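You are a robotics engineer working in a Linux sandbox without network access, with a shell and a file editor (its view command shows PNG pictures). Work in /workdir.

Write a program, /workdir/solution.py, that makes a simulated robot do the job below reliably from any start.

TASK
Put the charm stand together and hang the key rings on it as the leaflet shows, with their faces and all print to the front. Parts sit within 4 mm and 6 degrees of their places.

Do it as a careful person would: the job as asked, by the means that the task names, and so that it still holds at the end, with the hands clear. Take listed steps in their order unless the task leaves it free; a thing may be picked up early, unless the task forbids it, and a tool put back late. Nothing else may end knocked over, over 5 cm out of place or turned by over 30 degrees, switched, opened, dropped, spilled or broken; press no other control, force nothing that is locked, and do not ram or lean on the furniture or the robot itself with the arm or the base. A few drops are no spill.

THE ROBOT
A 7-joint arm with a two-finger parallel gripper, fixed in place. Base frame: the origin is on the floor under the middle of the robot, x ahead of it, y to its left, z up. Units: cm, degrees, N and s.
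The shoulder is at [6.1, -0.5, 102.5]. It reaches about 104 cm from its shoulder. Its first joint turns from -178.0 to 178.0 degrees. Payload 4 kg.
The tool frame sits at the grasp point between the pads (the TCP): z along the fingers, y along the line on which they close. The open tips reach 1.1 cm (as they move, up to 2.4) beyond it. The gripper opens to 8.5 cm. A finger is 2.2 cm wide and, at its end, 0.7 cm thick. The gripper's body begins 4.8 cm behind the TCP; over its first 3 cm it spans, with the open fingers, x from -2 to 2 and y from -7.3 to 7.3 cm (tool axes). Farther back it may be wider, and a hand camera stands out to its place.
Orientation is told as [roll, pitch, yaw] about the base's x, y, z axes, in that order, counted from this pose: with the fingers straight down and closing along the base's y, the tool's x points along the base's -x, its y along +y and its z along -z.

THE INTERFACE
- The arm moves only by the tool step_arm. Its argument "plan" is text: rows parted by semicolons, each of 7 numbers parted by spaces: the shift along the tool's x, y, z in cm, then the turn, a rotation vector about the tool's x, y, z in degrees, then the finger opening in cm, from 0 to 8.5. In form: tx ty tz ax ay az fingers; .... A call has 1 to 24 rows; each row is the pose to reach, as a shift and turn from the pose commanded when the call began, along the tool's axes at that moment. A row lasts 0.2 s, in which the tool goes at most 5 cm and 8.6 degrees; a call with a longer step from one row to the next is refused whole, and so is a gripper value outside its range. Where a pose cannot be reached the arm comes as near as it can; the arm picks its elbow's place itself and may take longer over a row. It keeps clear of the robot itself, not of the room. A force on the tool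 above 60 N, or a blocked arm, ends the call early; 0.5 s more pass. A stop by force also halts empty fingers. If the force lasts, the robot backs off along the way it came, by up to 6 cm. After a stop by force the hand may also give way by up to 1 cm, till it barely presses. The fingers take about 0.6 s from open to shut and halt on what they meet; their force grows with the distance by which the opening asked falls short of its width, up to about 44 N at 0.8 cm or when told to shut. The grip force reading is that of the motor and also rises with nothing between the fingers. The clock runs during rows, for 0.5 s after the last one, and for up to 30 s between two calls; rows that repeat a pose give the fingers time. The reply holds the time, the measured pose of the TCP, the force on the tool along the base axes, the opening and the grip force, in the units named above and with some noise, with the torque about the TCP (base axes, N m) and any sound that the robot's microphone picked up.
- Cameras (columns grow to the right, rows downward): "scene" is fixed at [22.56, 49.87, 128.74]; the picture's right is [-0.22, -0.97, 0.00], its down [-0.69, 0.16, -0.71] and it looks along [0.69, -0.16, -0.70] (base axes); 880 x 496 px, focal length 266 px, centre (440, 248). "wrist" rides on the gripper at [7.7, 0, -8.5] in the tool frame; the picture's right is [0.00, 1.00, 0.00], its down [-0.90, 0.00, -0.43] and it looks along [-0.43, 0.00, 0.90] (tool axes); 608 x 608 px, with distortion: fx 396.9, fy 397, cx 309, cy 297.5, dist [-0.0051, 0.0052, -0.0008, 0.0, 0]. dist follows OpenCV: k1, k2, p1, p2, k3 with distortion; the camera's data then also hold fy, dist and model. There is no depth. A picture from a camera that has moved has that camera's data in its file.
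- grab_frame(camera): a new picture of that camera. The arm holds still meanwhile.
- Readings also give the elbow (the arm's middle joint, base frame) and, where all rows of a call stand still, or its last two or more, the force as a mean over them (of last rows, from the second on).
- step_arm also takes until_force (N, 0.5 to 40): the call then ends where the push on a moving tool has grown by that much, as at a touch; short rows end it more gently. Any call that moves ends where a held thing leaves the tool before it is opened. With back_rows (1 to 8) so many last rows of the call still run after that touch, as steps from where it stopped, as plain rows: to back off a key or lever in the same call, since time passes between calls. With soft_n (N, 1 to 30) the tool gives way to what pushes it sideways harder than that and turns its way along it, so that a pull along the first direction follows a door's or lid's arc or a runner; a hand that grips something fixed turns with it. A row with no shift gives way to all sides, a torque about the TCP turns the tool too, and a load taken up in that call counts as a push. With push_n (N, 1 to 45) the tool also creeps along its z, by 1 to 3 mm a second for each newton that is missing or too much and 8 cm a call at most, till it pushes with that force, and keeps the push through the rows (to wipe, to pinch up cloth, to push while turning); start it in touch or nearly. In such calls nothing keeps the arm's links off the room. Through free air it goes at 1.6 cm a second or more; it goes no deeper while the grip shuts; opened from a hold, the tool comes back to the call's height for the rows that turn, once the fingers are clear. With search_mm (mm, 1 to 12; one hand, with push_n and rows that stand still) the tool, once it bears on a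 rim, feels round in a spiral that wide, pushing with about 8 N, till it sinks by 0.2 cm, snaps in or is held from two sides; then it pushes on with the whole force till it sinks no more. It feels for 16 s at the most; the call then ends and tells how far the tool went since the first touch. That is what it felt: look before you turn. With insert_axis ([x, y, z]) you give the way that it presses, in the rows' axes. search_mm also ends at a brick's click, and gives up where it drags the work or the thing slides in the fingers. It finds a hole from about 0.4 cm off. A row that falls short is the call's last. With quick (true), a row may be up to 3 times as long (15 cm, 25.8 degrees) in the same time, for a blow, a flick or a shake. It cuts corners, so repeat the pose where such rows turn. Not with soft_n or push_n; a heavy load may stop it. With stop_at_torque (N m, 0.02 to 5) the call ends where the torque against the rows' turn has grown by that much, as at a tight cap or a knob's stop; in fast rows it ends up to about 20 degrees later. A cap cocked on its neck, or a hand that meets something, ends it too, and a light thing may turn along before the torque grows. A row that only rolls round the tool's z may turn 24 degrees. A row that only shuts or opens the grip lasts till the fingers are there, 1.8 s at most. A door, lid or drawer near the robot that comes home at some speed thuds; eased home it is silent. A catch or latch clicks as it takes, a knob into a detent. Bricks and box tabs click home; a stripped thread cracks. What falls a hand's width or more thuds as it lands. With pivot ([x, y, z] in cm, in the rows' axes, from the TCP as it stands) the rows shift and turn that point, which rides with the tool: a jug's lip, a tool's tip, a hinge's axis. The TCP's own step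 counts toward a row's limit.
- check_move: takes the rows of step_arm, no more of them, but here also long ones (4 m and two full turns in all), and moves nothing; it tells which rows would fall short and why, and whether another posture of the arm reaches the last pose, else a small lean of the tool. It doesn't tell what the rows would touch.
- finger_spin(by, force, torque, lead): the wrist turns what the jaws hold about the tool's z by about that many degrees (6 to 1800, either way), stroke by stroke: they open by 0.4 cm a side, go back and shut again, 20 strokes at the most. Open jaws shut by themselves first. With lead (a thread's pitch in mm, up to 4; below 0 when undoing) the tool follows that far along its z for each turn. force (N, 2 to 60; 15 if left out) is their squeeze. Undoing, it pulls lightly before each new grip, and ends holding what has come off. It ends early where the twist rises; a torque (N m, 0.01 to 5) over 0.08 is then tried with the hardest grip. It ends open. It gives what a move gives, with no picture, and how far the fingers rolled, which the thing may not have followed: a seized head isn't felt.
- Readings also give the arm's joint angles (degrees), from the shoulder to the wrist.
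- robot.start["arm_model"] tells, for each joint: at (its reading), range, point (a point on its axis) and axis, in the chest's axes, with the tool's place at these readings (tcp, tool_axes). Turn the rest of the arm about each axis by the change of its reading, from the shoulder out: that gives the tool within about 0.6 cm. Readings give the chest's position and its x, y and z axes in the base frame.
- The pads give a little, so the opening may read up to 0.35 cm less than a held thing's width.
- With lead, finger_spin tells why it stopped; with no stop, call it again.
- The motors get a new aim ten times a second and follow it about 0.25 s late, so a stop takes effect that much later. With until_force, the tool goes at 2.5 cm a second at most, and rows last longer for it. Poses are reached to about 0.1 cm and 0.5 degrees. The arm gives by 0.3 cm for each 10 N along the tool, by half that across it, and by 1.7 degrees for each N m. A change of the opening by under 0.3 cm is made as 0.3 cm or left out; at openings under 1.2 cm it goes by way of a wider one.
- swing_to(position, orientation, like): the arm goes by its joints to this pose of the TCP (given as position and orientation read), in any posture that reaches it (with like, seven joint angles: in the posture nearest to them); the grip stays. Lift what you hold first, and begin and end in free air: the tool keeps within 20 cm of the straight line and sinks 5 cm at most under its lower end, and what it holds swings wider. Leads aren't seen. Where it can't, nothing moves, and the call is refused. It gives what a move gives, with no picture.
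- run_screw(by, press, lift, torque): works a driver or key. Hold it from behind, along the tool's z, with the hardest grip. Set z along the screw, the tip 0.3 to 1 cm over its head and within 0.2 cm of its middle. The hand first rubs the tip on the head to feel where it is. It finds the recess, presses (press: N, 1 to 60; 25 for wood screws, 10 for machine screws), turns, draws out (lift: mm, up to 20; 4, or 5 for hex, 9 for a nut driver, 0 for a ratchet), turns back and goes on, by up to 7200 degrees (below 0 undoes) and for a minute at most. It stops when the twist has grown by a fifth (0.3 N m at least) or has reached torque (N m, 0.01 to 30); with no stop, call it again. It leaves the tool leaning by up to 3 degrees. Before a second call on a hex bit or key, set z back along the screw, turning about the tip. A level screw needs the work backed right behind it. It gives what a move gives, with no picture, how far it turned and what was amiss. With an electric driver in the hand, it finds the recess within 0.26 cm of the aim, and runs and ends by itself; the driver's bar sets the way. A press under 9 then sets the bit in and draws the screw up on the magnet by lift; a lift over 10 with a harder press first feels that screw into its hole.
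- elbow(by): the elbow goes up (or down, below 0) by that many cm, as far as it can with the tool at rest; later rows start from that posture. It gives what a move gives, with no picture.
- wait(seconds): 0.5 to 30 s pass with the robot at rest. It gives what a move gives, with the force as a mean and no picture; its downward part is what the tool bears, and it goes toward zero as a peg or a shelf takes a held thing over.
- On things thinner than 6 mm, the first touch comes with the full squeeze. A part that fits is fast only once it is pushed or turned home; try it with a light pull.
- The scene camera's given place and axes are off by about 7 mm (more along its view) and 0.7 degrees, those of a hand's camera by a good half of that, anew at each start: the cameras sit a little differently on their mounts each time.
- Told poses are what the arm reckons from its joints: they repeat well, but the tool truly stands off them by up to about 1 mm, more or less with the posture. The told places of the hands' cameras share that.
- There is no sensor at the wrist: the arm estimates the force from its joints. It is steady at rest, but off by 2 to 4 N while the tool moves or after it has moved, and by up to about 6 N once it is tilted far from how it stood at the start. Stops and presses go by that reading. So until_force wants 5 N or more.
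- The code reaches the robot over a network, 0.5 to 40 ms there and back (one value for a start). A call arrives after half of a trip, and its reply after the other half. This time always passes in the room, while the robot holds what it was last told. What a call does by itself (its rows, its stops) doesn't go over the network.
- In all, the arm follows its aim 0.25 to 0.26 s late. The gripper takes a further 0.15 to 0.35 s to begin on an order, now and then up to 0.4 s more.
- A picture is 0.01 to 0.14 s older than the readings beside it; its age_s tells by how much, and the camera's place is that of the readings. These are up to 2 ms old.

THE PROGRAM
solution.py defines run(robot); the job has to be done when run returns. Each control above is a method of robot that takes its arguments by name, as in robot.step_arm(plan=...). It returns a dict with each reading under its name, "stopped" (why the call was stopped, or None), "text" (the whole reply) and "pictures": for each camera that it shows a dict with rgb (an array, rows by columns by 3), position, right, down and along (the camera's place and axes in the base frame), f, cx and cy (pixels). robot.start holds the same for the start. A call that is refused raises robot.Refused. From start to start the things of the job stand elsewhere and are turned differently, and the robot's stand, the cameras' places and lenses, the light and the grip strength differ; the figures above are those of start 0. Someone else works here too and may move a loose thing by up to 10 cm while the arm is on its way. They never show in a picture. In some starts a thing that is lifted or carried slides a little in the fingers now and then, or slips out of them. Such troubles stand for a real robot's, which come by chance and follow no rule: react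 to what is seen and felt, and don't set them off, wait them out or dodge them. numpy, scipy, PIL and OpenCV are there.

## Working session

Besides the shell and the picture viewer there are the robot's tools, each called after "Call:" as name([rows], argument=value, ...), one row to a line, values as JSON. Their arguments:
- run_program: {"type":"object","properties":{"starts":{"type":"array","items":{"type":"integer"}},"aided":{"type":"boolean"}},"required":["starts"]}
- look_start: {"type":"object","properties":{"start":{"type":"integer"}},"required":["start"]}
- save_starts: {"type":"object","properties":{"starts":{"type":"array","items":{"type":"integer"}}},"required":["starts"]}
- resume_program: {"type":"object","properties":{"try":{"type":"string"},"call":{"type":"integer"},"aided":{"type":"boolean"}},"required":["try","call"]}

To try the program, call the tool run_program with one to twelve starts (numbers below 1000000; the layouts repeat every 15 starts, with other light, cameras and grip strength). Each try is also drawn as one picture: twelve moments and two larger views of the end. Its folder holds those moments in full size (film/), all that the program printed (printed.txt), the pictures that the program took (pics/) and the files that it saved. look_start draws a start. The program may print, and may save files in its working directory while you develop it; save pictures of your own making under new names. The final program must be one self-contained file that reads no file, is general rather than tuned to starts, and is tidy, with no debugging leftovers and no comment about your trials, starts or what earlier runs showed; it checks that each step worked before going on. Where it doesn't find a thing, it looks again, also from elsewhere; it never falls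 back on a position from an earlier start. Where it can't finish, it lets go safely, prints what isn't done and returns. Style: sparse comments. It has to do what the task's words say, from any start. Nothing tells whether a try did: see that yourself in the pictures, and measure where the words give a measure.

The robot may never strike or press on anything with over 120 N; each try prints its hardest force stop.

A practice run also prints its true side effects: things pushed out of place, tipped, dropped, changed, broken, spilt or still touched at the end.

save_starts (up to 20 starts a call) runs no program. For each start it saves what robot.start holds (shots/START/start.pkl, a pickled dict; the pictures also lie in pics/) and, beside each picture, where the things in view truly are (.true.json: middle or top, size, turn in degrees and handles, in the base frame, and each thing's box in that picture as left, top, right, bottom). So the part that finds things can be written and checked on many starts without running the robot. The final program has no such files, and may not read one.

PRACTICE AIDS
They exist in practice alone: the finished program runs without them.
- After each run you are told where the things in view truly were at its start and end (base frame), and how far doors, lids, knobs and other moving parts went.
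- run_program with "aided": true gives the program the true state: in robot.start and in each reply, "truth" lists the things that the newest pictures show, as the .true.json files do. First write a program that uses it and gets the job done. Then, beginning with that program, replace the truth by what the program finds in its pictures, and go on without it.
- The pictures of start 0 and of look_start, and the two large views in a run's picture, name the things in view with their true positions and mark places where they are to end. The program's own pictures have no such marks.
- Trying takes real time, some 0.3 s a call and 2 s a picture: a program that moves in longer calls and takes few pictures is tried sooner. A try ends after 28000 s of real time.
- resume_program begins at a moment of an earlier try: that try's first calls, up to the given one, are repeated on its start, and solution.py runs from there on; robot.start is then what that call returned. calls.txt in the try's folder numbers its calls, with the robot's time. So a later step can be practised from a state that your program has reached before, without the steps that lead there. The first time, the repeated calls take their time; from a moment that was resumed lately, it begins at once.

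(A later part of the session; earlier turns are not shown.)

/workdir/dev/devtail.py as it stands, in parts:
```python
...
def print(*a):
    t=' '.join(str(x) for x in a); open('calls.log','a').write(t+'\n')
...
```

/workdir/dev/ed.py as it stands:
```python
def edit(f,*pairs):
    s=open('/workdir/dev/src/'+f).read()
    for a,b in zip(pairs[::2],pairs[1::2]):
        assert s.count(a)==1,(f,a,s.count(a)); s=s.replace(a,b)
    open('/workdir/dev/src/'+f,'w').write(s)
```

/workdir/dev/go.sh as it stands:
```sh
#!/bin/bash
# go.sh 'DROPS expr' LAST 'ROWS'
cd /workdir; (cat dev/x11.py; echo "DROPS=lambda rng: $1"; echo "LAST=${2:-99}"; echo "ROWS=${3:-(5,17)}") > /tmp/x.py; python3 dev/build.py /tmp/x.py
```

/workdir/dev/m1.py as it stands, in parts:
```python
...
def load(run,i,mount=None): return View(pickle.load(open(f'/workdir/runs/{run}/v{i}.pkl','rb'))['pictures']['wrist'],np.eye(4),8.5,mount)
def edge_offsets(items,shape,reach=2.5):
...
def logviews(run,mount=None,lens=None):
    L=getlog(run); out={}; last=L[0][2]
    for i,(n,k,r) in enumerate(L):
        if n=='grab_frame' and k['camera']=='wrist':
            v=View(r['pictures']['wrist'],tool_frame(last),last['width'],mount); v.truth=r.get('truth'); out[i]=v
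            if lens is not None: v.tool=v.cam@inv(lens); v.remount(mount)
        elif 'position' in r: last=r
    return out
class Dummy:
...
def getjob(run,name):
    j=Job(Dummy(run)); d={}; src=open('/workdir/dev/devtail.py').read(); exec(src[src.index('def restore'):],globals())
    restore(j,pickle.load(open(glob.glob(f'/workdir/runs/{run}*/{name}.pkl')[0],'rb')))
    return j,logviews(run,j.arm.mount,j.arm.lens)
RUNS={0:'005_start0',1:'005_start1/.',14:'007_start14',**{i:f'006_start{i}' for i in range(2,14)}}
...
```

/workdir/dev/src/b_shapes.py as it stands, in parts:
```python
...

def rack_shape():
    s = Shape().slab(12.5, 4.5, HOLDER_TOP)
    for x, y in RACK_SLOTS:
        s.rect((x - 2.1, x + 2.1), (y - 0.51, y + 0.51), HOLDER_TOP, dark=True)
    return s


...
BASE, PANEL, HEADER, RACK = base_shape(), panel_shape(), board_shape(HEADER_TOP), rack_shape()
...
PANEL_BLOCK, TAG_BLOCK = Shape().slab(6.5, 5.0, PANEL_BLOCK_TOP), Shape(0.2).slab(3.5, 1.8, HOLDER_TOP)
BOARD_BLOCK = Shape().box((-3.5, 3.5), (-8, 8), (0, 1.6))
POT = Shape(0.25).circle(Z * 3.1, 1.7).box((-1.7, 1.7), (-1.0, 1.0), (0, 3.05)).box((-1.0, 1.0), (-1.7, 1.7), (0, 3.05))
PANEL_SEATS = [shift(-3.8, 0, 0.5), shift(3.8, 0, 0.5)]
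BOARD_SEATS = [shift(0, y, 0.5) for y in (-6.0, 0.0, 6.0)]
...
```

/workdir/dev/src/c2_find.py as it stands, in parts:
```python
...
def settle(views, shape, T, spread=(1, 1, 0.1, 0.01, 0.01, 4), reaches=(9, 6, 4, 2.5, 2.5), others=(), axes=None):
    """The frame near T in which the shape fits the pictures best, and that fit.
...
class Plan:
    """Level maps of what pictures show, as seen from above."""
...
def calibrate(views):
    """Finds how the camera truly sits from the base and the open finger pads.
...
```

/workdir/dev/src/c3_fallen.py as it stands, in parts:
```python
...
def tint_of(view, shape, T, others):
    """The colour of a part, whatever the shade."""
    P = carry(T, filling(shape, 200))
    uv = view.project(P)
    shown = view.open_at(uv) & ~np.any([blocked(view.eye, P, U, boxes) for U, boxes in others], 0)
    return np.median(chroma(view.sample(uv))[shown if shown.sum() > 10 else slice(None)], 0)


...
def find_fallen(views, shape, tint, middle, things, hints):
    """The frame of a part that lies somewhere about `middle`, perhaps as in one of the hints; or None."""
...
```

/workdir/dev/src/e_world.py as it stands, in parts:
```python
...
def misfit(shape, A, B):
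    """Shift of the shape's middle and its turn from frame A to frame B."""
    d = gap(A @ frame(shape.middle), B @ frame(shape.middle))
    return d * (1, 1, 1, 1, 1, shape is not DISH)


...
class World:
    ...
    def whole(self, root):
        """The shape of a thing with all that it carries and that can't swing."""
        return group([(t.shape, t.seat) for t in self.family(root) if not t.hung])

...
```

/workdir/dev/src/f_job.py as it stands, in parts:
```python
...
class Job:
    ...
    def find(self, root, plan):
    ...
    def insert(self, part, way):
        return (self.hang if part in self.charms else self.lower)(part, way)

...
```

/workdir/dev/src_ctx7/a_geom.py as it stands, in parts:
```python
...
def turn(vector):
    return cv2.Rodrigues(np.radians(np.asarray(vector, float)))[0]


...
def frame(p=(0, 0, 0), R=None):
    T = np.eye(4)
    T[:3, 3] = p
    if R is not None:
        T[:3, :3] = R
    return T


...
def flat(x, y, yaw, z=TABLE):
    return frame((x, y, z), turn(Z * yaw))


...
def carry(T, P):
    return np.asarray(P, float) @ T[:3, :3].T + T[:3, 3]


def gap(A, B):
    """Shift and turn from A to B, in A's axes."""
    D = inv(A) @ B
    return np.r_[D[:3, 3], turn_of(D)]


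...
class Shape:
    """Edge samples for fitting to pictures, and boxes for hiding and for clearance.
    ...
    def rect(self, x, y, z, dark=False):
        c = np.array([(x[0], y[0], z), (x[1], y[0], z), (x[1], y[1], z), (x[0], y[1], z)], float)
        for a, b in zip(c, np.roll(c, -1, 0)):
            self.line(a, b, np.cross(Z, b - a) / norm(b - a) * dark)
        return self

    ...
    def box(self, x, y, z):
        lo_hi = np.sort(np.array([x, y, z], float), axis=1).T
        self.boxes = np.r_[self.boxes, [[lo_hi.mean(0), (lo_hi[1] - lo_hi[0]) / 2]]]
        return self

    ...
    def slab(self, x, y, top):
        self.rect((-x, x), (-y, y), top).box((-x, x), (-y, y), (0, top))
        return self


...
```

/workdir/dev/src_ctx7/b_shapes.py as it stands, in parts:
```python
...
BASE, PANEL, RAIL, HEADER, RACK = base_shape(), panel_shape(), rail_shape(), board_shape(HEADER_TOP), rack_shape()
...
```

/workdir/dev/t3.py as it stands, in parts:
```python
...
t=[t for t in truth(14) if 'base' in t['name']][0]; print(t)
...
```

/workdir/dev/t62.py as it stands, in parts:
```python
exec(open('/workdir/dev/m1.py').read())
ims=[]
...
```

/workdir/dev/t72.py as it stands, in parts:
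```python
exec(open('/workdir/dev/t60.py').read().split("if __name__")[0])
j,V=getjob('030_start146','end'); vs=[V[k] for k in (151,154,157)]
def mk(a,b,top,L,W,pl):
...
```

View /workdir/pics/a.png

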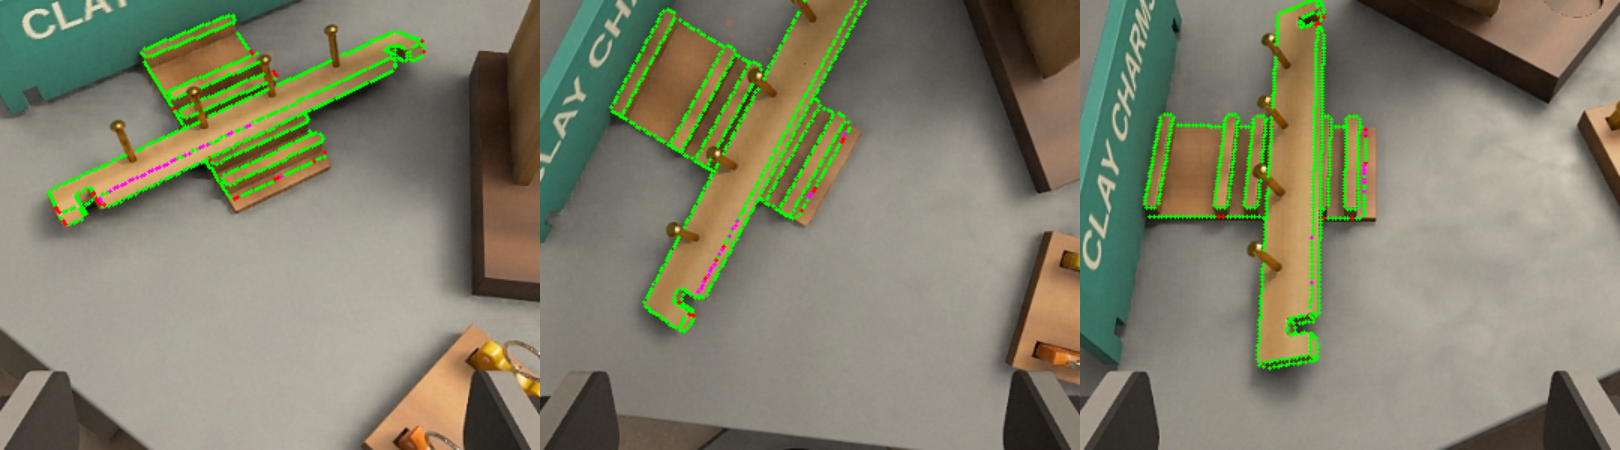

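```bash
cd /workdir && cat dev/ed.py && sed -n 1,80p dev/m1.py | cut -c1-220 && cat dev/t64.py dev/t68.py
```

```text
def edit(f,*pairs):
    s=open('/workdir/dev/src/'+f).read()
    for a,b in zip(pairs[::2],pairs[1::2]):
        assert s.count(a)==1,(f,a,s.count(a)); s=s.replace(a,b)
    open('/workdir/dev/src/'+f,'w').write(s)
import sys,pickle,glob,json,time
sys.path.insert(0,'/workdir/dev')
for _f in sorted(glob.glob('/workdir/dev/src/*.py'),key=lambda f:f.split('/')[-1].replace('2_','z').replace('3_','zz')): exec(compile(open(_f).read(),_f,'exec'))
np.set_printoptions(suppress=True,linewidth=200)
from PIL import Image
def load(run,i,mount=None): return View(pickle.load(open(f'/workdir/runs/{run}/v{i}.pkl','rb'))['pictures']['wrist'],np.eye(4),8.5,mount)
def edge_offsets(items,shape,reach=2.5):
    rows={}
    for v,T,others in items:
        i,found,n,w,_=find_edges(v,shape,T,reach,others)
        if not len(i): continue
        f=lambda d:((v.project(carry(T,shape.P[i]+d))-found)*n).sum(1)
        r=f(0); J=np.stack([(f(e*1e-3)-r)*1e3 for e in np.eye(3)],1)
        for k,e in enumerate(shape.edge[i]): rows.setdefault(e,[]).append((*J[k],r[k],w[k]))
    for e in sorted(rows):
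        a=np.array(rows[e]); J,r,w0=a[:,:3],a[:,3],a[:,4]; d=np.zeros(3)
        if w0.sum()<3: continue
        for s in (2,1,.7,.5,.5):
            w=w0/(1+((r+J@d)/s)**2)**2; H=J.T@(J*w[:,None])+np.eye(3)*30; d=-np.linalg.solve(H,J.T@(w*r))
        P=shape.P[shape.edge==e]; sd=np.sqrt(np.diag(np.linalg.inv(H)))
        print(e,'mid',P.mean(0).round(2),'dir',shape.T[shape.edge==e][0].round(1),'->',(P.mean(0)+d).round(3),'sd',sd.round(2),int(w.sum()))
def draw(v,items,scale=2,crop=None,found=False):
    im=cv2.resize(v.rgb,None,fx=scale,fy=scale,interpolation=cv2.INTER_CUBIC)
    for shape,T,*o in items:
        i,fo,n,w,_=find_edges(v,shape,T,2.5,o[0] if o else ())
        uv=v.project(carry(T,shape.P[i]))
        for p,q,ww in zip(uv,fo,w):
            p=(p+.5)*scale-.5
            cv2.circle(im,(int(round(p[0])),int(round(p[1]))),1 if scale>1.4 else 0,(0,255,0) if ww>0 else (255,0,255),-1)
    if crop is not None:
        uv=np.concatenate([v.project(carry(T,s.P)) for s,T,*o in items]); lo=np.clip(uv.min(0)-crop,0,607)*scale; hi=np.clip(uv.max(0)+crop,0,608)*scale
        im=im[int(lo[1]):int(hi[1]),int(lo[0]):int(hi[0])]
    return im
def tile(ims,out='/workdir/pics/a.png',cols=2):
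    h=max(i.shape[0] for i in ims); w=max(i.shape[1] for i in ims)
    ims=[np.pad(i,((0,h-i.shape[0]),(0,w-i.shape[1]),(0,0))) for i in ims]
    while len(ims)%cols: ims.append(ims[0]*0)
    Image.fromarray(np.vstack([np.hstack(ims[i:i+cols]) for i in range(0,len(ims),cols)])).save(out)
def small(v,n,label=None):
    im=cv2.resize(getattr(v,'rgb',v),(n,n),interpolation=cv2.INTER_AREA)
    if label is not None: cv2.putText(im,str(label),(3,15),0,.5,(255,255,0))
    return im
def getlog(run): return pickle.load(open(glob.glob(f'/workdir/runs/{run}*/log.pkl')[0],'rb'))
def logviews(run,mount=None,lens=None):
    L=getlog(run); out={}; last=L[0][2]
    for i,(n,k,r) in enumerate(L):
        if n=='grab_frame' and k['camera']=='wrist':
            v=View(r['pictures']['wrist'],tool_frame(last),last['width'],mount); v.truth=r.get('truth'); out[i]=v
            if lens is not None: v.tool=v.cam@inv(lens); v.remount(mount)
        elif 'position' in r: last=r
    return out
class Dummy:
    def __init__(s,run): s.start=getlog(run)[0][2]
def getjob(run,name):
    j=Job(Dummy(run)); d={}; src=open('/workdir/dev/devtail.py').read(); exec(src[src.index('def restore'):],globals())
    restore(j,pickle.load(open(glob.glob(f'/workdir/runs/{run}*/{name}.pkl')[0],'rb')))
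    return j,logviews(run,j.arm.mount,j.arm.lens)
RUNS={0:'005_start0',1:'005_start1/.',14:'007_start14',**{i:f'006_start{i}' for i in range(2,14)}}
RUNS[1]='005_start1'
def truth(i):
    T={}
    for c in ['scene','wrist']:
        for t in json.load(open(f'/workdir/shots/{i}/pics/000_{c}.true.json'))['things']: T[(t['name'],tuple(t['centre']))]=t
    return list(T.values())
def ortho(v,T,U,W,ur,wr,s=40,O=(0,0,0)):
    u=np.arange(ur[0],ur[1],1/s); w=np.arange(wr[1],wr[0],-1/s)
    uv=v.project(carry(T,np.array(O)+u[None,:,None]*U+w[:,None,None]*W)).astype(np.float32)
    im=cv2.remap(v.rgb,uv[...,0],uv[...,1],cv2.INTER_CUBIC).copy()
    for a in np.arange(np.ceil(ur[0]),ur[1],1):
        for b in np.arange(np.ceil(wr[0]),wr[1],1):
            cv2.circle(im,(int(round((a-ur[0])*s)),int(round((wr[1]-b)*s))),1,(0,255,255),-1)
        cv2.putText(im,'%g'%a,(int((a-ur[0])*s)-5,im.shape[0]-3),0,.35,(0,255,0))
    for b in np.arange(np.ceil(wr[0]),wr[1],1): cv2.putText(im,'%g'%b,(0,int((wr[1]-b)*s)+4),0,.35,(0,255,0))
    return im
def layout(i):
    j=Job(Dummy(RUNS[i]))
    for t,l in zip(j.world.things,pickle.load(open(f'/workdir/dev/world{i}.pkl','rb'))): t.local=l
    for c,k in zip(j.charms,'orange orange green green yellow blue yellow blue'.split()): c.colour=k
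    return j
def closest(j,part,balls,poses):
exec(open('/workdir/dev/t60.py').read().split("if __name__")[0])
def desc(way): 
    return 'w%.1f at %s dir %s roll %d'%(way.width,carry(way.grasp,Z*2).round(0),way.grasp[:3,2].round(1),norm(gap(way.grasp,way.take)[3:]))
def chain(j,part,place,show=True):
    out=[]; part.fallen=True; part.parent=None
    for _ in range(4):
        m,_,way=j.best_way([part],place)
        if m>=SCANT: out.append('direct %.2f %s'%(m,desc(way))); return True,out
        site=j.base if part in j.panels+j.boards else j.panel_block
        r,rw,lying=j.best_rest(part,site)
        if r>max(m,BRUSH): out.append('rest %.2f %s -> x%.0f y%s z%s'%(r,desc(rw),lying[0,3],lying[:3,1].round(1),lying[:3,2].round(1))); part.local=site.T@lying
        elif m>=BRUSH: out.append('direct %.2f %s'%(m,desc(way))); return True,out
        else: out.append('FAIL %.2f %.2f'%(m,r)); return False,out
    return False,out
if __name__=='__main__':
  for run,name,k in (('029_start143','L1',1),('029_start144','L0',0),('029_start145','L0',0),('029_start146','L0',0)):
    j,V,part=state(run,name); t0=time.time()
    if '145' in run: part.local=part.T@frame(R=turn(Z*180))
    print(run,*chain(j,part,BOARD_PLACES[k])[1],round(time.time()-t0),sep='\n   ')
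exec(open('/workdir/dev/t60.py').read().split("if __name__")[0])
import re
for d in sorted(glob.glob('/workdir/runs/0[23][09]*/L*.pkl')):
    run,name=d.split('/')[-2],d.split('/')[-1][:-4]
    if name in('L4','L5','L6','L7','L8','L9') and '145' not in run or len(name)>2: continue
    j,V,part=state(run,name); n=[int(l.split()[-1]) for l in open(f'/workdir/runs/{run}/calls.log') if l.startswith('SAVED '+name+' ')][0]
    vs=[V[i] for i in sorted(V) if i<=n+1][-3:]; others=j.world.solids([part]); T=nudge(gap(np.eye(4),part.T))
    print(run,name,part.name,end=' '); _p=print; print=lambda *a:_p(*a[1:],end=' | ')
    U=right_way_round(vs,part.shape,T,others,T); print=_p; print(gap(T,U)[3:].round())
```

```bash
cd /workdir && rm -rf dev/src_ctx8 && cp -r dev/src dev/src_ctx8 && python3 - <<'E'
import sys; sys.path.insert(0,'dev')
from ed import edit
edit('b_shapes.py','BOARD_BLOCK = Shape().box((-3.5, 3.5), (-8, 8), (0, 1.6))\n','BOARD_BLOCK = board_holder_shape()\n',
'def rack_shape():','''def board_holder_shape():
    s = Shape().slab(3.5, 8.8, 0.55)
    for y, side in itertools.product((-6, 0, 6), (-1, 1)):
        rib = (-3.5, 3.5), (y + 0.5 * side, y + 1.3 * side)
        s.rect(*rib, 1.62).box(*rib, (0, 1.62))
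    return s


def rack_shape():''')
E
cat > dev/t73.py <<'E'
exec(open('/workdir/dev/t60.py').read().split("if __name__")[0])
j,V=getjob('030_start146','end'); vs=[V[k] for k in (151,154,157)]
U=flat(38.2,47.4,23,76.8)@frame(R=turn(X*-114))@frame(-RAIL.middle)
oth=[(U,RAIL.boxes),(j.boards[2].T,HEADER.boxes)]
B,fit=settle(vs,BOARD_BLOCK,j.board_block.T,others=oth); print(fit.share); j.board_block.local=B
edge_offsets([(v,B,oth) for v in vs],BOARD_BLOCK,4)
things=[t for t in j.world.things if t.local is not None]; others=[(t.T,t.shape.boxes) for t in things]
seat=j.board_block.T@BOARD_SEATS[0]
tint=tint_of(V[144],RAIL,seat,others)
mid=carry(seat,RAIL.middle)*(1,1,0)+Z*75
T=find_fallen(vs,RAIL,tint,mid,things,[seat]); print(misfit(RAIL,U,T).round(1))
E
time python3 dev/t73.py; grep -l "take_stock\|\.find(" dev/t*.py
```

```text
0.7823382330641623
0 mid [-0.   -8.8   0.55] dir [1. 0. 0.] -> [-0.    -8.54   0.264] sd [0.18 0.02 0.05] 40
1 mid [3.5  0.   0.55] dir [0. 1. 0.] -> [3.474 0.    0.594] sd [0.03 0.18 0.05] 38
3 mid [-3.5  -0.    0.55] dir [ 0. -1.  0.] -> [-3.496  0.     0.545] sd [0.02 0.18 0.05] 49
4 mid [-0.   -6.5   1.62] dir [1. 0. 0.] -> [-0.    -6.511  1.638] sd [0.18 0.03 0.05] 37
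5 mid [ 3.5  -6.9   1.62] dir [ 0. -1.  0.] -> [ 3.497 -6.9    1.675] sd [0.08 0.18 0.12] 3
6 mid [ 0.   -7.3   1.62] dir [-1.  0.  0.] -> [ 0.    -7.283  1.579] sd [0.18 0.02 0.05] 40
7 mid [-3.5  -6.9   1.62] dir [0. 1. 0.] -> [-3.5  -6.9   1.65] sd [0.08 0.18 0.14] 3
8 mid [-0.   -5.5   1.62] dir [1. 0. 0.] -> [-0.    -5.466  1.565] sd [0.18 0.02 0.05] 41
9 mid [ 3.5  -5.1   1.62] dir [0. 1. 0.] -> [ 3.502 -5.1    1.67 ] sd [0.06 0.18 0.11] 4
10 mid [ 0.   -4.7   1.62] dir [-1.  0.  0.] -> [ 0.    -4.725  1.601] sd [0.18 0.11 0.15] 6
11 mid [-3.5  -5.1   1.62] dir [ 0. -1.  0.] -> [-3.496 -5.1    1.633] sd [0.09 0.18 0.14] 2
12 mid [-0.   -0.5   1.62] dir [1. 0. 0.] -> [-0.    -0.513  1.683] sd [0.18 0.04 0.06] 26
13 mid [ 3.5  -0.9   1.62] dir [ 0. -1.  0.] -> [ 3.49  -0.9    1.665] sd [0.07 0.18 0.12] 3
14 mid [ 0.   -1.3   1.62] dir [-1.  0.  0.] -> [ 0.    -1.303  1.603] sd [0.18 0.03 0.06] 30
15 mid [-3.5  -0.9   1.62] dir [0. 1. 0.] -> [-3.494 -0.9    1.666] sd [0.09 0.18 0.14] 2
16 mid [-0.    0.5   1.62] dir [1. 0. 0.] -> [-0.     0.502  1.62 ] sd [0.18 0.03 0.05] 40
17 mid [3.5  0.9  1.62] dir [0. 1. 0.] -> [3.486 0.9   1.658] sd [0.07 0.18 0.12] 3
18 mid [0.   1.3  1.62] dir [-1.  0.  0.] -> [-0.     1.27   1.653] sd [0.18 0.03 0.05] 36
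19 mid [-3.5   0.9   1.62] dir [ 0. -1.  0.] -> [-3.482  0.9    1.649] sd [0.1  0.18 0.15] 3
20 mid [-0.    5.5   1.62] dir [1. 0. 0.] -> [0.    5.454 1.67 ] sd [0.18 0.03 0.05] 43
21 mid [3.5  5.1  1.62] dir [ 0. -1.  0.] -> [3.491 5.1   1.68 ] sd [0.06 0.18 0.11] 5
22 mid [0.   4.7  1.62] dir [-1.  0.  0.] -> [-0.     4.702  1.561] sd [0.18 0.03 0.05] 44
23 mid [-3.5   5.1   1.62] dir [0. 1. 0.] -> [-3.5    5.1    1.636] sd [0.08 0.18 0.14] 3
fallen [0.57 0.42 0.38 0.37 0.37] 0.84
  flip 136 0.0
  flip 81 0.0
  flip -5 0.0
  flip -55 0.0
[ 0.1  0.1  0.  -0.   0.3  0.1]
dev/t1.py
real	0m16.996s
user	0m17.908s
sys	0m0.764s
```

```bash
cd /workdir && sed -i 's/slab(3.5, 8.8, 0.55)/slab(3.5, 8.7, 0.52)/' dev/src/b_shapes.py && cat > dev/t74.py <<'E'
exec(open('/workdir/dev/m1.py').read())
from multiprocessing import Pool
def f(i):
    j=Job(Dummy(RUNS[i])); V=list(logviews(RUNS[i]).values())[:5]
    calibrate(V); t0=time.time(); T=j.find(j.board_block,Plan(V)); t=time.time()-t0
    W=pickle.load(open(f'/workdir/dev/world{i}.pkl','rb'))[2]
    return i,None if T is None else (gap(W,T).round(2),round(settle(V,j.world.whole(j.board_block),T)[1].share,2)),round(t)
for r in Pool(4).map(f,range(15)): print(r)
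E
nproc; time python3 dev/t74.py
```

```text
2
(0, (array([-0.01, -0.01,  0.01, -0.  , -0.  , -0.01]), np.float64(0.92)), 18)
(1, (array([ 0.03,  0.01, -0.03, -0.  ,  0.  ,  0.01]), np.float64(0.82)), 16)
(2, (array([ 0.02,  0.  , -0.02, -0.  ,  0.  ,  0.01]), np.float64(0.91)), 14)
(3, (array([ 0.01,  0.01, -0.03, -0.  , -0.  , -0.  ]), np.float64(0.91)), 15)
(4, (array([ 0.01, -0.  , -0.01, -0.  , -0.  ,  0.01]), np.float64(0.82)), 17)
(5, (array([ 0.01,  0.  , -0.02, -0.  ,  0.  ,  0.01]), np.float64(0.91)), 16)
(6, (array([-0.  ,  0.  , -0.01, -0.  , -0.  , -0.  ]), np.float64(0.91)), 17)
(7, (array([-0.01, -0.  ,  0.  , -0.  , -0.  , -0.01]), np.float64(0.88)), 18)
(8, (array([-0.01,  0.  , -0.01, -0.  ,  0.  , -0.  ]), np.float64(0.91)), 16)
(9, (array([-0.  ,  0.  , -0.01, -0.  ,  0.  , -0.  ]), np.float64(0.9)), 13)
(10, (array([ 0.01, -0.01,  0.01, -0.  , -0.  , -0.01]), np.float64(0.84)), 16)
(11, (array([-0.01,  0.01, -0.02, -0.  , -0.  , -0.  ]), np.float64(0.92)), 16)
(12, (array([ 0.  ,  0.01, -0.02, -0.  ,  0.  ,  0.  ]), np.float64(0.92)), 13)
(13, (array([ 0.01,  0.01, -0.05,  0.  ,  0.  , -0.  ]), np.float64(0.8)), 14)
(14, (array([-0.01,  0.01, -0.03, -0.  , -0.  , -0.  ]), np.float64(0.93)), 9)
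real	1m35.482s
user	3m0.703s
sys	0m7.873s
```

```bash
cd /workdir && (timeout 500 python3 dev/t65.py 4 2 | tail -8 | cut -c1-260) & (cd /workdir; timeout 500 python3 dev/t65.py 5 2 | tail -14 | cut -c1-260); wait
```

```text
1 [ 1. -1.  1.] x [-0.8 -0.6 -0. ] y [-0.6  0.8  0. ] z [-0.  0. -1.] rest -0.22 w5.2 at [-0. -0.  1.] dir [-0.4 -0.6  0.7] roll 0 -> x0 y[ 0.5 -0.9  0. ] z[0. 0. 1.] | FAIL -1.67 -inf
2 [-5.  2.  1.] x [ 0.9  0.4 -0. ] y [ 0.4 -0.9  0. ] z [ 0. -0. -1.] FAIL -0.41 -1.01
2 [-5. -3.  1.] x [-1.   0.3  0. ] y [0.3 1.  0. ] z [ 0.  0. -1.] FAIL -17.00 -1.01
4 [-5.  7.  1.] x [-0.8  0.6  0. ] y [0.6 0.8 0. ] z [ 0.  0. -1.] FAIL -1.25 -0.97
4 [-1.  6.  1.] x [-0.9 -0.5 -0. ] y [-0.5  0.9  0. ] z [-0.  0. -1.] FAIL -11.67 -0.92
5 [ 4. -2.  1.] x [-0.7 -0.7 -0. ] y [-0.7  0.7  0. ] z [-0.  0. -1.] rest -0.25 w5.2 at [-0. -0.  1.] dir [-0.4 -0.6  0.7] roll 0 -> x0 y[ 0.5 -0.9  0. ] z[0. 0. 1.] | FAIL -15.31 -inf
6 [2. 7. 1.] x [-1.  0.  0.] y [0. 1. 0.] z [ 0.  0. -1.] FAIL -24.15 -1.01
6 [4. 0. 1.] x [ 1. -0. -0.] y [-0. -1.  0.] z [-0. -0. -1.] FAIL -0.33 -1.01
7 [ 1. -3.  1.] x [-1.  0.  0.] y [0. 1. 0.] z [ 0.  0. -1.] FAIL -26.27 -1.97
8 [ 5. -3.  1.] x [0.8 0.7 0. ] y [ 0.7 -0.8  0. ] z [ 0. -0. -1.] FAIL -0.52 -1.70
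8 [ 6. -2.  1.] x [ 1.  -0.2  0. ] y [-0.2 -1.   0. ] z [-0. -0. -1.] FAIL -0.72 -1.70
10 [ 4. -1.  1.] x [ 0.3 -0.9 -0. ] y [-0.9 -0.3  0. ] z [-0. -0. -1.] FAIL -0.30 -0.57
10 [-5. -3.  1.] x [-1.  -0.2 -0. ] y [-0.2  1.   0. ] z [-0.  0. -1.] FAIL -7.80 -0.57
5 [((False, 1), 18), ((False, 2), 2), ((True, 1), 12)]
4 [((True, 2), 20), ((True, 3), 12)]
```

```bash
cd /workdir && dev/go.sh '(2,3,4)' 4 && wc -l solution.py
```

```text
2270 solution.py
```

Call:
run_program(starts=[143,144,145,146,147,148,149,150], aided=true)

```text
start 143: the program ran to its end; ended at 572 s after 328 calls; force stops 0; side effects: none; picture: runs/031_start143/film.png
truly, at the start (base frame, cm): slotted stand base middle [65.7, 33.0, 75.2], turned -44.0 degrees; stepped side panel middle [76.6, 17.6, 85.4], turned -39.0 degrees; stepped side panel middle [82.4, 12.8, 85.4], turned -39.0 degrees; peg rail middle [52.6, 49.8, 76.1], turned 47.0 degrees; peg rail middle [48.2, 53.9, 76.1], turned 47.0 degrees; header sign middle [42.8, 58.9, 78.4], turned 47.0 degrees; price tag middle [72.3, 6.3, 76.5], turned -12.0 degrees; pink clay dish middle [67.7, -5.0, 75.1], turned 126.0 degrees; green clay dish middle [101.3, 13.1, 75.1], turned -131.0 degrees; orange cat key ring middle [43.4, 20.7, 77.3], turned -35.0 degrees; green cat key ring middle [58.5, 9.9, 77.3], turned -35.0 degrees; orange cat key ring middle [48.4, 17.1, 77.3], turned -35.0 degrees; green cat key ring middle [53.5, 13.5, 77.3], turned -35.0 degrees; blue bear key ring middle [51.9, 22.0, 77.3], turned -35.0 degrees; yellow bear key ring middle [56.9, 18.4, 77.3], turned -35.0 degrees; blue bear key ring middle [62.0, 14.8, 77.3], turned -35.0 degrees
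truly, at the end (base frame, cm): slotted stand base middle [62.7, 31.7, 75.2], turned -30.0 degrees; stepped side panel middle [73.9, 28.7, 85.5], turned -30.0 degrees; stepped side panel middle [54.5, 39.9, 85.4], turned -30.0 degrees; peg rail middle [42.7, 54.7, 76.8], turned 45.0 degrees; peg rail middle [62.0, 30.6, 86.4], turned -30.0 degrees; header sign middle [42.8, 59.1, 78.4], turned 45.0 degrees; price tag middle [72.3, 6.3, 76.5], turned -12.0 degrees; pink clay dish middle [67.7, -5.0, 75.1], turned 126.0 degrees; orange cat key ring middle [43.4, 20.7, 77.3], turned -35.0 degrees; green cat key ring middle [58.5, 9.9, 77.3], turned -35.0 degrees; orange cat key ring middle [48.4, 17.1, 77.3], turned -35.0 degrees; green cat key ring middle [53.5, 13.5, 77.3], turned -35.0 degrees; blue bear key ring middle [51.9, 22.0, 77.3], turned -35.0 degrees; yellow bear key ring middle [56.9, 18.4, 77.3], turned -35.0 degrees; blue bear key ring middle [62.0, 14.8, 77.3], turned -35.0 degrees; yellow bear key ring middle [46.8, 25.6, 77.3], turned -35.0 degrees

start 144: the program ran to its end; ended at 315 s after 158 calls; force stops 0; side effects: none; picture: runs/031_start144/film.png
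truly, at the start (base frame, cm): slotted stand base middle [56.2, 38.9, 75.2], turned -3.0 degrees; stepped side panel middle [75.0, 25.1, 85.4], turned -48.0 degrees; stepped side panel middle [80.1, 19.4, 85.4], turned -48.0 degrees; peg rail middle [33.8, 46.8, 76.1], turned 44.0 degrees; peg rail middle [29.6, 51.2, 76.1], turned 44.0 degrees; header sign middle [24.6, 56.5, 78.4], turned 44.0 degrees; price tag middle [61.6, 8.7, 76.5], turned -23.0 degrees; pink clay dish middle [70.5, -6.5, 75.1], turned 152.0 degrees; green clay dish middle [82.9, 8.2, 75.1], turned -160.0 degrees; orange cat key ring middle [26.8, 26.3, 77.3], turned -48.0 degrees; green cat key ring middle [39.2, 12.5, 77.3], turned -48.0 degrees; orange cat key ring middle [30.9, 21.7, 77.3], turned -48.0 degrees; green cat key ring middle [35.1, 17.1, 77.3], turned -48.0 degrees; blue bear key ring middle [35.4, 25.7, 77.3], turned -48.0 degrees; yellow bear key ring middle [39.5, 21.1, 77.3], turned -48.0 degrees; blue bear key ring middle [43.7, 16.5, 77.3], turned -48.0 degrees
truly, at the end (base frame, cm): slotted stand base middle [56.2, 39.1, 75.2], turned -3.0 degrees; stepped side panel middle [67.6, 41.4, 85.4], turned -3.0 degrees; stepped side panel middle [45.2, 42.7, 85.4], turned -3.0 degrees; peg rail middle [55.5, 43.1, 98.2], turned 177.0 degrees; peg rail middle [56.2, 37.7, 86.4], turned -3.0 degrees; header sign middle [24.3, 56.9, 78.4], turned 43.0 degrees; price tag middle [61.6, 8.7, 76.5], turned -23.0 degrees; pink clay dish middle [70.5, -6.5, 75.1], turned 152.0 degrees; green clay dish middle [82.9, 8.2, 75.1], turned -160.0 degrees; orange cat key ring middle [26.8, 26.3, 77.3], turned -48.0 degrees; green cat key ring middle [39.2, 12.5, 77.3], turned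 -48.0 degrees; orange cat key ring middle [30.9, 21.7, 77.3], turned -48.0 degrees; green cat key ring middle [35.1, 17.1, 77.3], turned -48.0 degrees; blue bear key ring middle [35.4, 25.7, 77.3], turned -48.0 degrees; yellow bear key ring middle [39.5, 21.1, 77.3], turned -48.0 degrees; blue bear key ring middle [43.7, 16.5, 77.3], turned -48.0 degrees

start 145: the program ran to its end; ended at 727 s after 365 calls; force stops 0; side effects: none; picture: runs/031_start145/film.png
truly, at the start (base frame, cm): slotted stand base middle [66.3, 41.8, 75.2], turned 166.0 degrees; stepped side panel middle [82.4, 21.9, 85.4], turned -77.0 degrees; stepped side panel middle [84.1, 14.5, 85.4], turned -77.0 degrees; peg rail middle [44.4, 49.7, 76.1], turned 43.0 degrees; peg rail middle [40.3, 54.1, 76.1], turned 43.0 degrees; header sign middle [35.3, 59.5, 78.4], turned 43.0 degrees; price tag middle [73.0, 7.7, 76.5], turned -62.0 degrees; pink clay dish middle [67.0, 0.7, 75.1], turned -153.0 degrees; green clay dish middle [76.8, -6.2, 75.1], turned 99.0 degrees; orange cat key ring middle [44.2, 24.4, 77.3], turned -47.0 degrees; green cat key ring middle [56.9, 10.8, 77.3], turned -47.0 degrees; orange cat key ring middle [48.4, 19.8, 77.3], turned -47.0 degrees; green cat key ring middle [52.7, 15.3, 77.3], turned -47.0 degrees; blue bear key ring middle [52.8, 23.9, 77.3], turned -47.0 degrees; yellow bear key ring middle [57.0, 19.4, 77.3], turned -47.0 degrees; blue bear key ring middle [61.3, 14.9, 77.3], turned -47.0 degrees
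truly, at the end (base frame, cm): slotted stand base middle [62.0, 40.3, 75.2], turned -11.0 degrees; stepped side panel middle [73.5, 41.0, 85.4], turned -11.0 degrees; stepped side panel middle [51.6, 45.4, 85.4], turned -11.0 degrees; peg rail middle [62.5, 42.9, 95.2], turned -11.0 degrees; peg rail middle [61.7, 39.0, 86.4], turned -11.0 degrees; header sign middle [63.3, 46.8, 97.5], turned -11.0 degrees; price tag middle [73.0, 7.7, 76.5], turned -62.0 degrees; pink clay dish middle [67.0, 0.7, 75.1], turned -153.0 degrees; orange cat key ring middle [44.2, 24.4, 77.3], turned -47.0 degrees; green cat key ring middle [56.9, 10.8, 77.3], turned -47.0 degrees; orange cat key ring middle [48.4, 19.8, 77.3], turned -47.0 degrees; green cat key ring middle [52.7, 15.3, 77.3], turned -47.0 degrees; blue bear key ring middle [52.8, 23.9, 77.3], turned -47.0 degrees; yellow bear key ring middle [57.0, 19.4, 77.3], turned -47.0 degrees; blue bear key ring middle [61.3, 14.9, 77.3], turned -47.0 degrees; yellow bear key ring middle [48.5, 28.5, 77.3], turned -47.0 degrees

start 146: the program ran to its end; ended at 397 s after 202 calls; force stops 0; side effects: none; picture: runs/031_start146/film.png
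truly, at the start (base frame, cm): slotted stand base middle [62.3, 33.5, 75.2], turned 133.0 degrees; stepped side panel middle [86.0, 31.2, 85.4], turned -48.0 degrees; stepped side panel middle [91.0, 25.6, 85.4], turned -48.0 degrees; peg rail middle [39.9, 43.2, 76.1], turned 21.0 degrees; peg rail middle [37.7, 48.8, 76.1], turned 21.0 degrees; header sign middle [35.0, 55.7, 78.4], turned 21.0 degrees; price tag middle [78.1, 19.9, 76.5], turned -70.0 degrees; pink clay dish middle [72.9, 8.9, 75.1], turned -91.0 degrees; green clay dish middle [74.6, -7.4, 75.1], turned -120.0 degrees; orange cat key ring middle [45.0, 24.1, 77.3], turned -53.0 degrees; green cat key ring middle [56.2, 9.2, 77.3], turned -53.0 degrees; orange cat key ring middle [48.7, 19.1, 77.3], turned -53.0 degrees; green cat key ring middle [52.5, 14.2, 77.3], turned -53.0 degrees; blue bear key ring middle [53.5, 22.8, 77.3], turned -53.0 degrees; yellow bear key ring middle [57.3, 17.8, 77.3], turned -53.0 degrees; blue bear key ring middle [61.0, 12.9, 77.3], turned -53.0 degrees
truly, at the end (base frame, cm): slotted stand base middle [65.7, 37.8, 75.2], turned -15.0 degrees; stepped side panel middle [77.3, 37.7, 85.4], turned -16.0 degrees; stepped side panel middle [55.7, 43.7, 85.4], turned -15.0 degrees; peg rail middle [39.8, 43.3, 76.1], turned 22.0 degrees; peg rail middle [66.0, 42.0, 98.2], turned 165.0 degrees; header sign middle [35.0, 55.7, 78.4], turned 22.0 degrees; price tag middle [78.1, 19.9, 76.5], turned -70.0 degrees; pink clay dish middle [72.9, 8.9, 75.1], turned -91.0 degrees; green clay dish middle [74.6, -7.4, 75.1], turned -120.0 degrees; orange cat key ring middle [45.0, 24.0, 77.3], turned -53.0 degrees; green cat key ring middle [56.2, 9.2, 77.3], turned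 -53.0 degrees; orange cat key ring middle [48.7, 19.1, 77.3], turned -53.0 degrees; green cat key ring middle [52.5, 14.2, 77.3], turned -53.0 degrees; blue bear key ring middle [53.5, 22.8, 77.3], turned -53.0 degrees; yellow bear key ring middle [57.3, 17.8, 77.3], turned -53.0 degrees; blue bear key ring middle [61.0, 12.9, 77.3], turned -53.0 degrees

start 147: the program ran to its end; ended at 587 s after 288 calls; force stops 0; side effects: none; picture: runs/031_start147/film.png
truly, at the start (base frame, cm): slotted stand base middle [65.3, 41.8, 75.2], turned -49.0 degrees; stepped side panel middle [74.8, 20.4, 85.4], turned -26.0 degrees; stepped side panel middle [81.6, 17.0, 85.4], turned -26.0 degrees; peg rail middle [46.1, 48.1, 76.1], turned 48.0 degrees; peg rail middle [41.7, 52.2, 76.1], turned 48.0 degrees; header sign middle [36.3, 57.1, 78.4], turned 48.0 degrees; price tag middle [69.3, 9.0, 76.5], turned -6.0 degrees; pink clay dish middle [76.3, -2.0, 75.1], turned -163.0 degrees; green clay dish middle [53.7, 29.6, 75.1], turned 95.0 degrees; orange cat key ring middle [34.2, 24.1, 77.3], turned -37.0 degrees; green cat key ring middle [49.1, 12.9, 77.3], turned -37.0 degrees; orange cat key ring middle [39.1, 20.4, 77.3], turned -37.0 degrees; green cat key ring middle [44.1, 16.6, 77.3], turned -37.0 degrees; blue bear key ring middle [42.8, 25.1, 77.3], turned -37.0 degrees; yellow bear key ring middle [47.7, 21.4, 77.3], turned -37.0 degrees; blue bear key ring middle [52.7, 17.7, 77.3], turned -37.0 degrees
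truly, at the end (base frame, cm): slotted stand base middle [64.3, 41.9, 75.2], turned -4.0 degrees; stepped side panel middle [75.9, 44.2, 85.5], turned -4.0 degrees; stepped side panel middle [53.6, 45.7, 85.5], turned -4.0 degrees; peg rail middle [51.3, 43.7, 86.3], turned 28.0 degrees; peg rail middle [64.4, 40.6, 86.4], turned -4.0 degrees; header sign middle [36.3, 57.1, 78.4], turned 48.0 degrees; price tag middle [69.3, 9.0, 76.5], turned -6.0 degrees; pink clay dish middle [76.3, -2.0, 75.1], turned -163.0 degrees; green clay dish middle [53.7, 29.6, 75.1], turned 95.0 degrees; orange cat key ring middle [34.2, 24.1, 77.3], turned -37.0 degrees; green cat key ring middle [49.1, 12.9, 77.3], turned -37.0 degrees; orange cat key ring middle [39.1, 20.4, 77.3], turned -37.0 degrees; green cat key ring middle [44.1, 16.6, 77.3], turned -37.0 degrees; blue bear key ring middle [42.8, 25.1, 77.3], turned -37.0 degrees; yellow bear key ring middle [47.7, 21.4, 77.3], turned -37.0 degrees; blue bear key ring middle [52.7, 17.7, 77.3], turned -37.0 degrees

start 148: the program ran to its end; ended at 538 s after 276 calls; force stops 0; side effects: none; picture: runs/031_start148/film.png
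truly, at the start (base frame, cm): slotted stand base middle [71.5, 28.0, 75.2], turned -127.0 degrees; stepped side panel middle [75.6, 6.4, 85.4], turned -42.0 degrees; stepped side panel middle [81.2, 1.3, 85.4], turned -42.0 degrees; peg rail middle [48.4, 34.0, 76.1], turned 51.0 degrees; peg rail middle [43.8, 37.8, 76.1], turned 51.0 degrees; header sign middle [38.1, 42.4, 78.4], turned 51.0 degrees; price tag middle [70.0, -8.8, 76.5], turned -51.0 degrees; pink clay dish middle [73.8, -18.7, 75.1], turned -19.0 degrees; green clay dish middle [89.3, -4.4, 75.1], turned 52.0 degrees; orange cat key ring middle [41.0, 12.5, 77.3], turned -43.0 degrees; green cat key ring middle [54.6, -0.2, 77.3], turned -43.0 degrees; orange cat key ring middle [45.6, 8.2, 77.3], turned -43.0 degrees; green cat key ring middle [50.1, 4.0, 77.3], turned -43.0 degrees; blue bear key ring middle [49.7, 12.6, 77.3], turned -43.0 degrees; yellow bear key ring middle [54.2, 8.4, 77.3], turned -43.0 degrees; blue bear key ring middle [58.7, 4.1, 77.3], turned -43.0 degrees
truly, at the end (base frame, cm): slotted stand base middle [65.6, 26.2, 75.2], turned -33.0 degrees; stepped side panel middle [76.6, 22.7, 85.4], turned -33.0 degrees; stepped side panel middle [57.7, 34.7, 85.4], turned -33.0 degrees; peg rail middle [67.0, 28.4, 95.2], turned -32.0 degrees; peg rail middle [64.8, 25.1, 86.4], turned -33.0 degrees; header sign middle [69.1, 31.7, 97.5], turned -33.0 degrees; price tag middle [70.0, -8.8, 76.5], turned -51.0 degrees; pink clay dish middle [73.8, -18.7, 75.1], turned -19.0 degrees; green clay dish middle [89.3, -4.4, 75.1], turned 52.0 degrees; orange cat key ring middle [41.0, 12.5, 77.3], turned -43.0 degrees; green cat key ring middle [54.6, -0.2, 77.3], turned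 -43.0 degrees; orange cat key ring middle [45.6, 8.2, 77.3], turned -43.0 degrees; green cat key ring middle [50.1, 4.0, 77.3], turned -43.0 degrees; blue bear key ring middle [49.7, 12.6, 77.3], turned -43.0 degrees; yellow bear key ring middle [54.2, 8.4, 77.3], turned -43.0 degrees; blue bear key ring middle [58.7, 4.1, 77.3], turned -43.0 degrees

start 149: the program ran to its end; ended at 461 s after 296 calls; force stops 0; side effects: none; picture: runs/031_start149/film.png
truly, at the start (base frame, cm): slotted stand base middle [61.3, 37.9, 75.2], turned 60.0 degrees; stepped side panel middle [76.7, 20.1, 85.4], turned -49.0 degrees; stepped side panel middle [81.7, 14.4, 85.4], turned -49.0 degrees; peg rail middle [34.8, 38.4, 76.1], turned 32.0 degrees; peg rail middle [31.6, 43.5, 76.1], turned 32.0 degrees; header sign middle [27.8, 49.8, 78.4], turned 32.0 degrees; price tag middle [65.7, 7.5, 76.5], turned -20.0 degrees; pink clay dish middle [82.1, 3.6, 75.1], turned 70.0 degrees; green clay dish middle [68.1, -8.3, 75.1], turned -157.0 degrees; orange cat key ring middle [39.8, 20.5, 77.3], turned -42.0 degrees; green cat key ring middle [53.6, 8.0, 77.3], turned -42.0 degrees; orange cat key ring middle [44.4, 16.3, 77.3], turned -42.0 degrees; green cat key ring middle [49.0, 12.2, 77.3], turned -42.0 degrees; blue bear key ring middle [48.4, 20.8, 77.3], turned -42.0 degrees; yellow bear key ring middle [53.0, 16.6, 77.3], turned -42.0 degrees; blue bear key ring middle [57.6, 12.4, 77.3], turned -42.0 degrees
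truly, at the end (base frame, cm): slotted stand base middle [62.6, 37.9, 75.2], turned -14.0 degrees; stepped side panel middle [74.2, 38.1, 85.4], turned -14.0 degrees; stepped side panel middle [52.4, 43.5, 85.4], turned -14.0 degrees; peg rail middle [62.3, 36.6, 86.4], turned -14.0 degrees; peg rail middle [29.4, 46.9, 76.8], turned 32.0 degrees; header sign middle [27.8, 49.8, 78.4], turned 32.0 degrees; price tag middle [65.7, 7.5, 76.5], turned -20.0 degrees; pink clay dish middle [82.1, 3.6, 75.1], turned 70.0 degrees; green clay dish middle [68.1, -8.3, 75.1], turned -157.0 degrees; orange cat key ring middle [39.8, 20.5, 77.3], turned -42.0 degrees; green cat key ring middle [53.6, 8.0, 77.3], turned -42.0 degrees; orange cat key ring middle [44.4, 16.3, 77.3], turned -42.0 degrees; green cat key ring middle [49.0, 12.2, 77.3], turned -42.0 degrees; blue bear key ring middle [48.4, 20.8, 77.3], turned -42.0 degrees; yellow bear key ring middle [53.0, 16.6, 77.3], turned -42.0 degrees; blue bear key ring middle [57.6, 12.4, 77.3], turned -42.0 degrees

start 150: the program ran to its end; ended at 382 s after 179 calls; force stops 0; side effects: none; picture: runs/031_start150/film.png
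truly, at the start (base frame, cm): slotted stand base middle [64.3, 31.9, 75.2], turned -32.0 degrees; stepped side panel middle [84.2, 20.0, 85.4], turned -74.0 degrees; stepped side panel middle [86.2, 12.7, 85.4], turned -74.0 degrees; peg rail middle [43.1, 41.3, 76.1], turned 41.0 degrees; peg rail middle [39.1, 45.9, 76.1], turned 41.0 degrees; header sign middle [34.3, 51.4, 78.4], turned 41.0 degrees; price tag middle [69.1, 5.0, 76.5], turned -45.0 degrees; pink clay dish middle [73.6, -7.9, 75.1], turned -110.0 degrees; green clay dish middle [67.1, -2.8, 75.1], turned 66.0 degrees; orange cat key ring middle [44.4, 19.3, 77.3], turned -44.0 degrees; green cat key ring middle [57.7, 6.3, 77.3], turned -44.0 degrees; orange cat key ring middle [48.9, 14.9, 77.3], turned -44.0 degrees; green cat key ring middle [53.3, 10.6, 77.3], turned -44.0 degrees; blue bear key ring middle [53.1, 19.2, 77.3], turned -44.0 degrees; yellow bear key ring middle [57.5, 14.9, 77.3], turned -44.0 degrees; blue bear key ring middle [61.9, 10.5, 77.3], turned -44.0 degrees
truly, at the end (base frame, cm): slotted stand base middle [64.4, 32.0, 75.2], turned -32.0 degrees; stepped side panel middle [75.5, 28.7, 85.4], turned -32.0 degrees; stepped side panel middle [56.5, 40.5, 85.4], turned -32.0 degrees; peg rail middle [65.6, 35.8, 98.2], turned 149.0 degrees; peg rail middle [63.7, 30.9, 86.4], turned -32.0 degrees; header sign middle [34.2, 51.3, 78.4], turned 41.0 degrees; price tag middle [69.1, 5.0, 76.5], turned -45.0 degrees; pink clay dish middle [73.6, -7.9, 75.1], turned -110.0 degrees; green clay dish middle [67.1, -2.8, 75.1], turned 66.0 degrees; orange cat key ring middle [44.4, 19.3, 77.3], turned -44.0 degrees; green cat key ring middle [57.7, 6.3, 77.3], turned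 -44.0 degrees; orange cat key ring middle [48.9, 14.9, 77.3], turned -44.0 degrees; green cat key ring middle [53.3, 10.6, 77.3], turned -44.0 degrees; blue bear key ring middle [53.1, 19.2, 77.3], turned -44.0 degrees; yellow bear key ring middle [57.5, 14.9, 77.3], turned -44.0 degrees; blue bear key ring middle [61.9, 10.5, 77.3], turned -44.0 degrees
```

```bash
cd /workdir && cat dev/lg.py; for s in 143 144 146; do python3 dev/lg.py 031_start$s 'INJECT|located|RELAY|STEP|TROUBLE|rest|^!|fallen|held|Stopped' | awk '!s[$0]++' | cut -c1-170 | head -42; done
```

```text
# condensed log: python3 dev/lg.py 029 [regex of extra lines]
import sys,glob,re
for d in sorted(glob.glob(f'/workdir/runs/{sys.argv[1]}*'),key=lambda s:int(s.split('start')[1])):
    print('==',d.split('/')[-1]); n=0; last=''; on='-a' in sys.argv; offs=0
    for l in open(d+'/calls.log').read().split('\n'):
        l=re.sub(' +',' ',l)
        m=re.match(r' #(\d+)',l)
        if m: n=m.group(1)
        if l.startswith(('!','TROUBLE','SLID')): on=True
        if l.startswith('off'): offs+=1; lo=l; continue
        keep=l.startswith(('STEP','!','TROUBLE','RELAY','located','fallen','Stopped','Not in','The stand','SLID','DONE')) or (len(sys.argv)>2 and sys.argv[2]!='-a' and re.search(sys.argv[2],l)) or (not m and l.startswith((' File','  ','Trace')) or 'Error' in l)
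        if l.startswith('! DROP') or l.startswith('TROUBLE the load sl'): keep='DROP' in l and 'INJECT' not in last
        if keep and on and l!=last:
            if offs>2: print('   ',offs,'offs',lo)
            offs=0; print(' ',n,l[:200]); last=l
== 031_start143
  91 ! INJECT rail
  101 fallen [0.62 0.62 0.61 0.61 0.58] 0.89
  101 located rail [43.3 55.8 76.4] axes up [-0. -0.15 -0.99]
  101 rest 0.32
  101 RELAY rail 0.9 [-12.4 0. 1.8] [0.57 0. 0.82] [[0.0, 0.0, -1.0], [0.0, 1.0, 0.0]]
  116 held [ 0.03 -0.07 -0.03 0.05 0.04 0.14] 0.88
  141 fallen [0.66] 0.87
  141 located rail [63.8 35.5 98.2] axes up [-0. -1. 0.]
  141 rest 0.39
  141 RELAY rail 0.9 [-11.8 0. 1.6] [1. 0. 0.] [[0.0, 0.0, 1.0], [0.0, -1.0, 0.0]]
  150 held [ 0.02 -0.02 -0.01 0.07 0.25 0.16] 0.88
  159 ! posture
  181 fallen [0.67] 0.88
  181 located rail [63.7 35.4 95.5] axes up [ 0. 1. -0.01]
  181 STEP rail 1.2 tilt 18 0.9 0.2
  190 held [ 0.06 0.05 -0.03 -0.3 0.09 0.15] 0.88
  202 STEP rail 1.43 tilt 26 0.9 0.1
  216 held [-0.02 0.03 0.04 -0.32 0.21 0.25] 0.88
  220 ! INJECT rail
  230 fallen [0.64 0.64 0.63 0.63 0.63] 0.87
  230 located rail [42.8 54.6 76.9] axes up [-0. -0.91 0.42]
  230 rest -inf
  230 TROUBLE the rail lies where the hand cannot take it
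  239 fallen [0.73] 0.92
  239 located rail [42.7 54.6 76.9] axes up [-0. -0.92 0.4 ]
  239 rest -inf
  239 TROUBLE the rail lies where the hand cannot take it
  248 fallen [0.74] 0.95
  248 located rail [42.7 54.6 76.8] axes up [-0. -0.92 0.39]
  248 rest -inf
  248 TROUBLE the rail lies where the hand cannot take it
  271 fallen [0.71] 0.92
  271 located rail [42.7 54.7 76.8] axes up [-0. -0.92 0.39]
  271 rest -inf
  271 TROUBLE the rail lies where the hand cannot take it
  294 fallen [0.71] 0.91
  294 located rail [42.7 54.6 76.8] axes up [-0. -0.92 0.39]
  294 rest -inf
  294 TROUBLE the rail lies where the hand cannot take it
  317 fallen [0.73] 0.92
  317 located rail [42.7 54.6 76.9] axes up [-0. -0.92 0.4 ]
== 031_start144
  74 ! INJECT rail
  84 fallen [0.75 0.16] 0.91
  84 located rail [29.7 51.3 76. ] axes up [-0. 0.02 1. ]
  84 STEP rail 0.5 tilt 0 0.9 1.8
  98 held [-0.11 0.11 0.22 0.17 -0.05 -0.03] 0.87
  109 STEP rail 1.43 tilt 26 0.9 0.1
  116 held [ 0.02 -0.1 0.01 0.12 0.01 -0.05] 0.87
  120 ! INJECT rail
  130 fallen [0.71 0.71 0.51 0.51 0.51] 0.92
  130 located rail [36.1 46.6 76.2] axes up [-0. -0.97 0.24]
  130 rest 0.08
  130 RELAY rail 3.2 [-9.6 -0.4 1.6] [-0.42 0.91 0. ] [[0.0, 0.0, -1.0], [0.0, -1.0, 0.0]]
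  138 held [-0.07 0.05 0.06 -0.16 0.18 -0.26] 3.19
  156 fallen [0.74] 0.93
  156 located rail [55.5 43.1 98.2] axes up [ 0. -1. -0.01]
  156 STEP rail 1.43 tilt 26 0.9 0.1
  156 TROUBLE there is no clear way for the arm
  156 Not in place: rail, header, pink dish, green dish, price tag, orange key ring, green key ring, orange key ring, green key ring, blue key ring, yellow key ring, blue
  156 DONE
== 031_start146
  119 ! INJECT rail
  129 fallen [0.68 0.67 0.67 0.67 0.67] 0.92
  129 located rail [40.9 29.1 76.9] axes up [ 0.12 -0.99 0.05]
  129 rest 1.0
  129 RELAY rail 3.2 [-0.2 -0.4 1.6] [-0.5 0.87 0. ] [[0.0, 0.0, -1.0], [0.0, -1.0, 0.0]]
  136 held [ 0.04 -0.04 -0.04 -0.04 0.1 -0.11] 3.19
  162 fallen [0.64 0.3 0.26 0.24 0.23] 0.85
  162 located rail [66.1 42. 98.1] axes up [ 0. -1. -0.01]
  162 STEP rail 1.2 tilt 18 0.9 0.2
  177 held [ 0.08 -0.02 -0.02 0.24 -0.03 0.05] 0.88
  178 TROUBLE there is no clear way for the arm
  195 fallen [0.64 0.64] 0.94
  195 located rail [66.1 42. 98.2] axes up [-0. -1. -0.01]
  195 STEP rail 1.2 tilt 18 0.9 0.2
  195 TROUBLE there is no clear way for the arm
  201 Not in place: rail, rail, header, pink dish, green dish, price tag, orange key ring, green key ring, orange key ring, green key ring, blue key ring, yellow key ring
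  201 DONE
```

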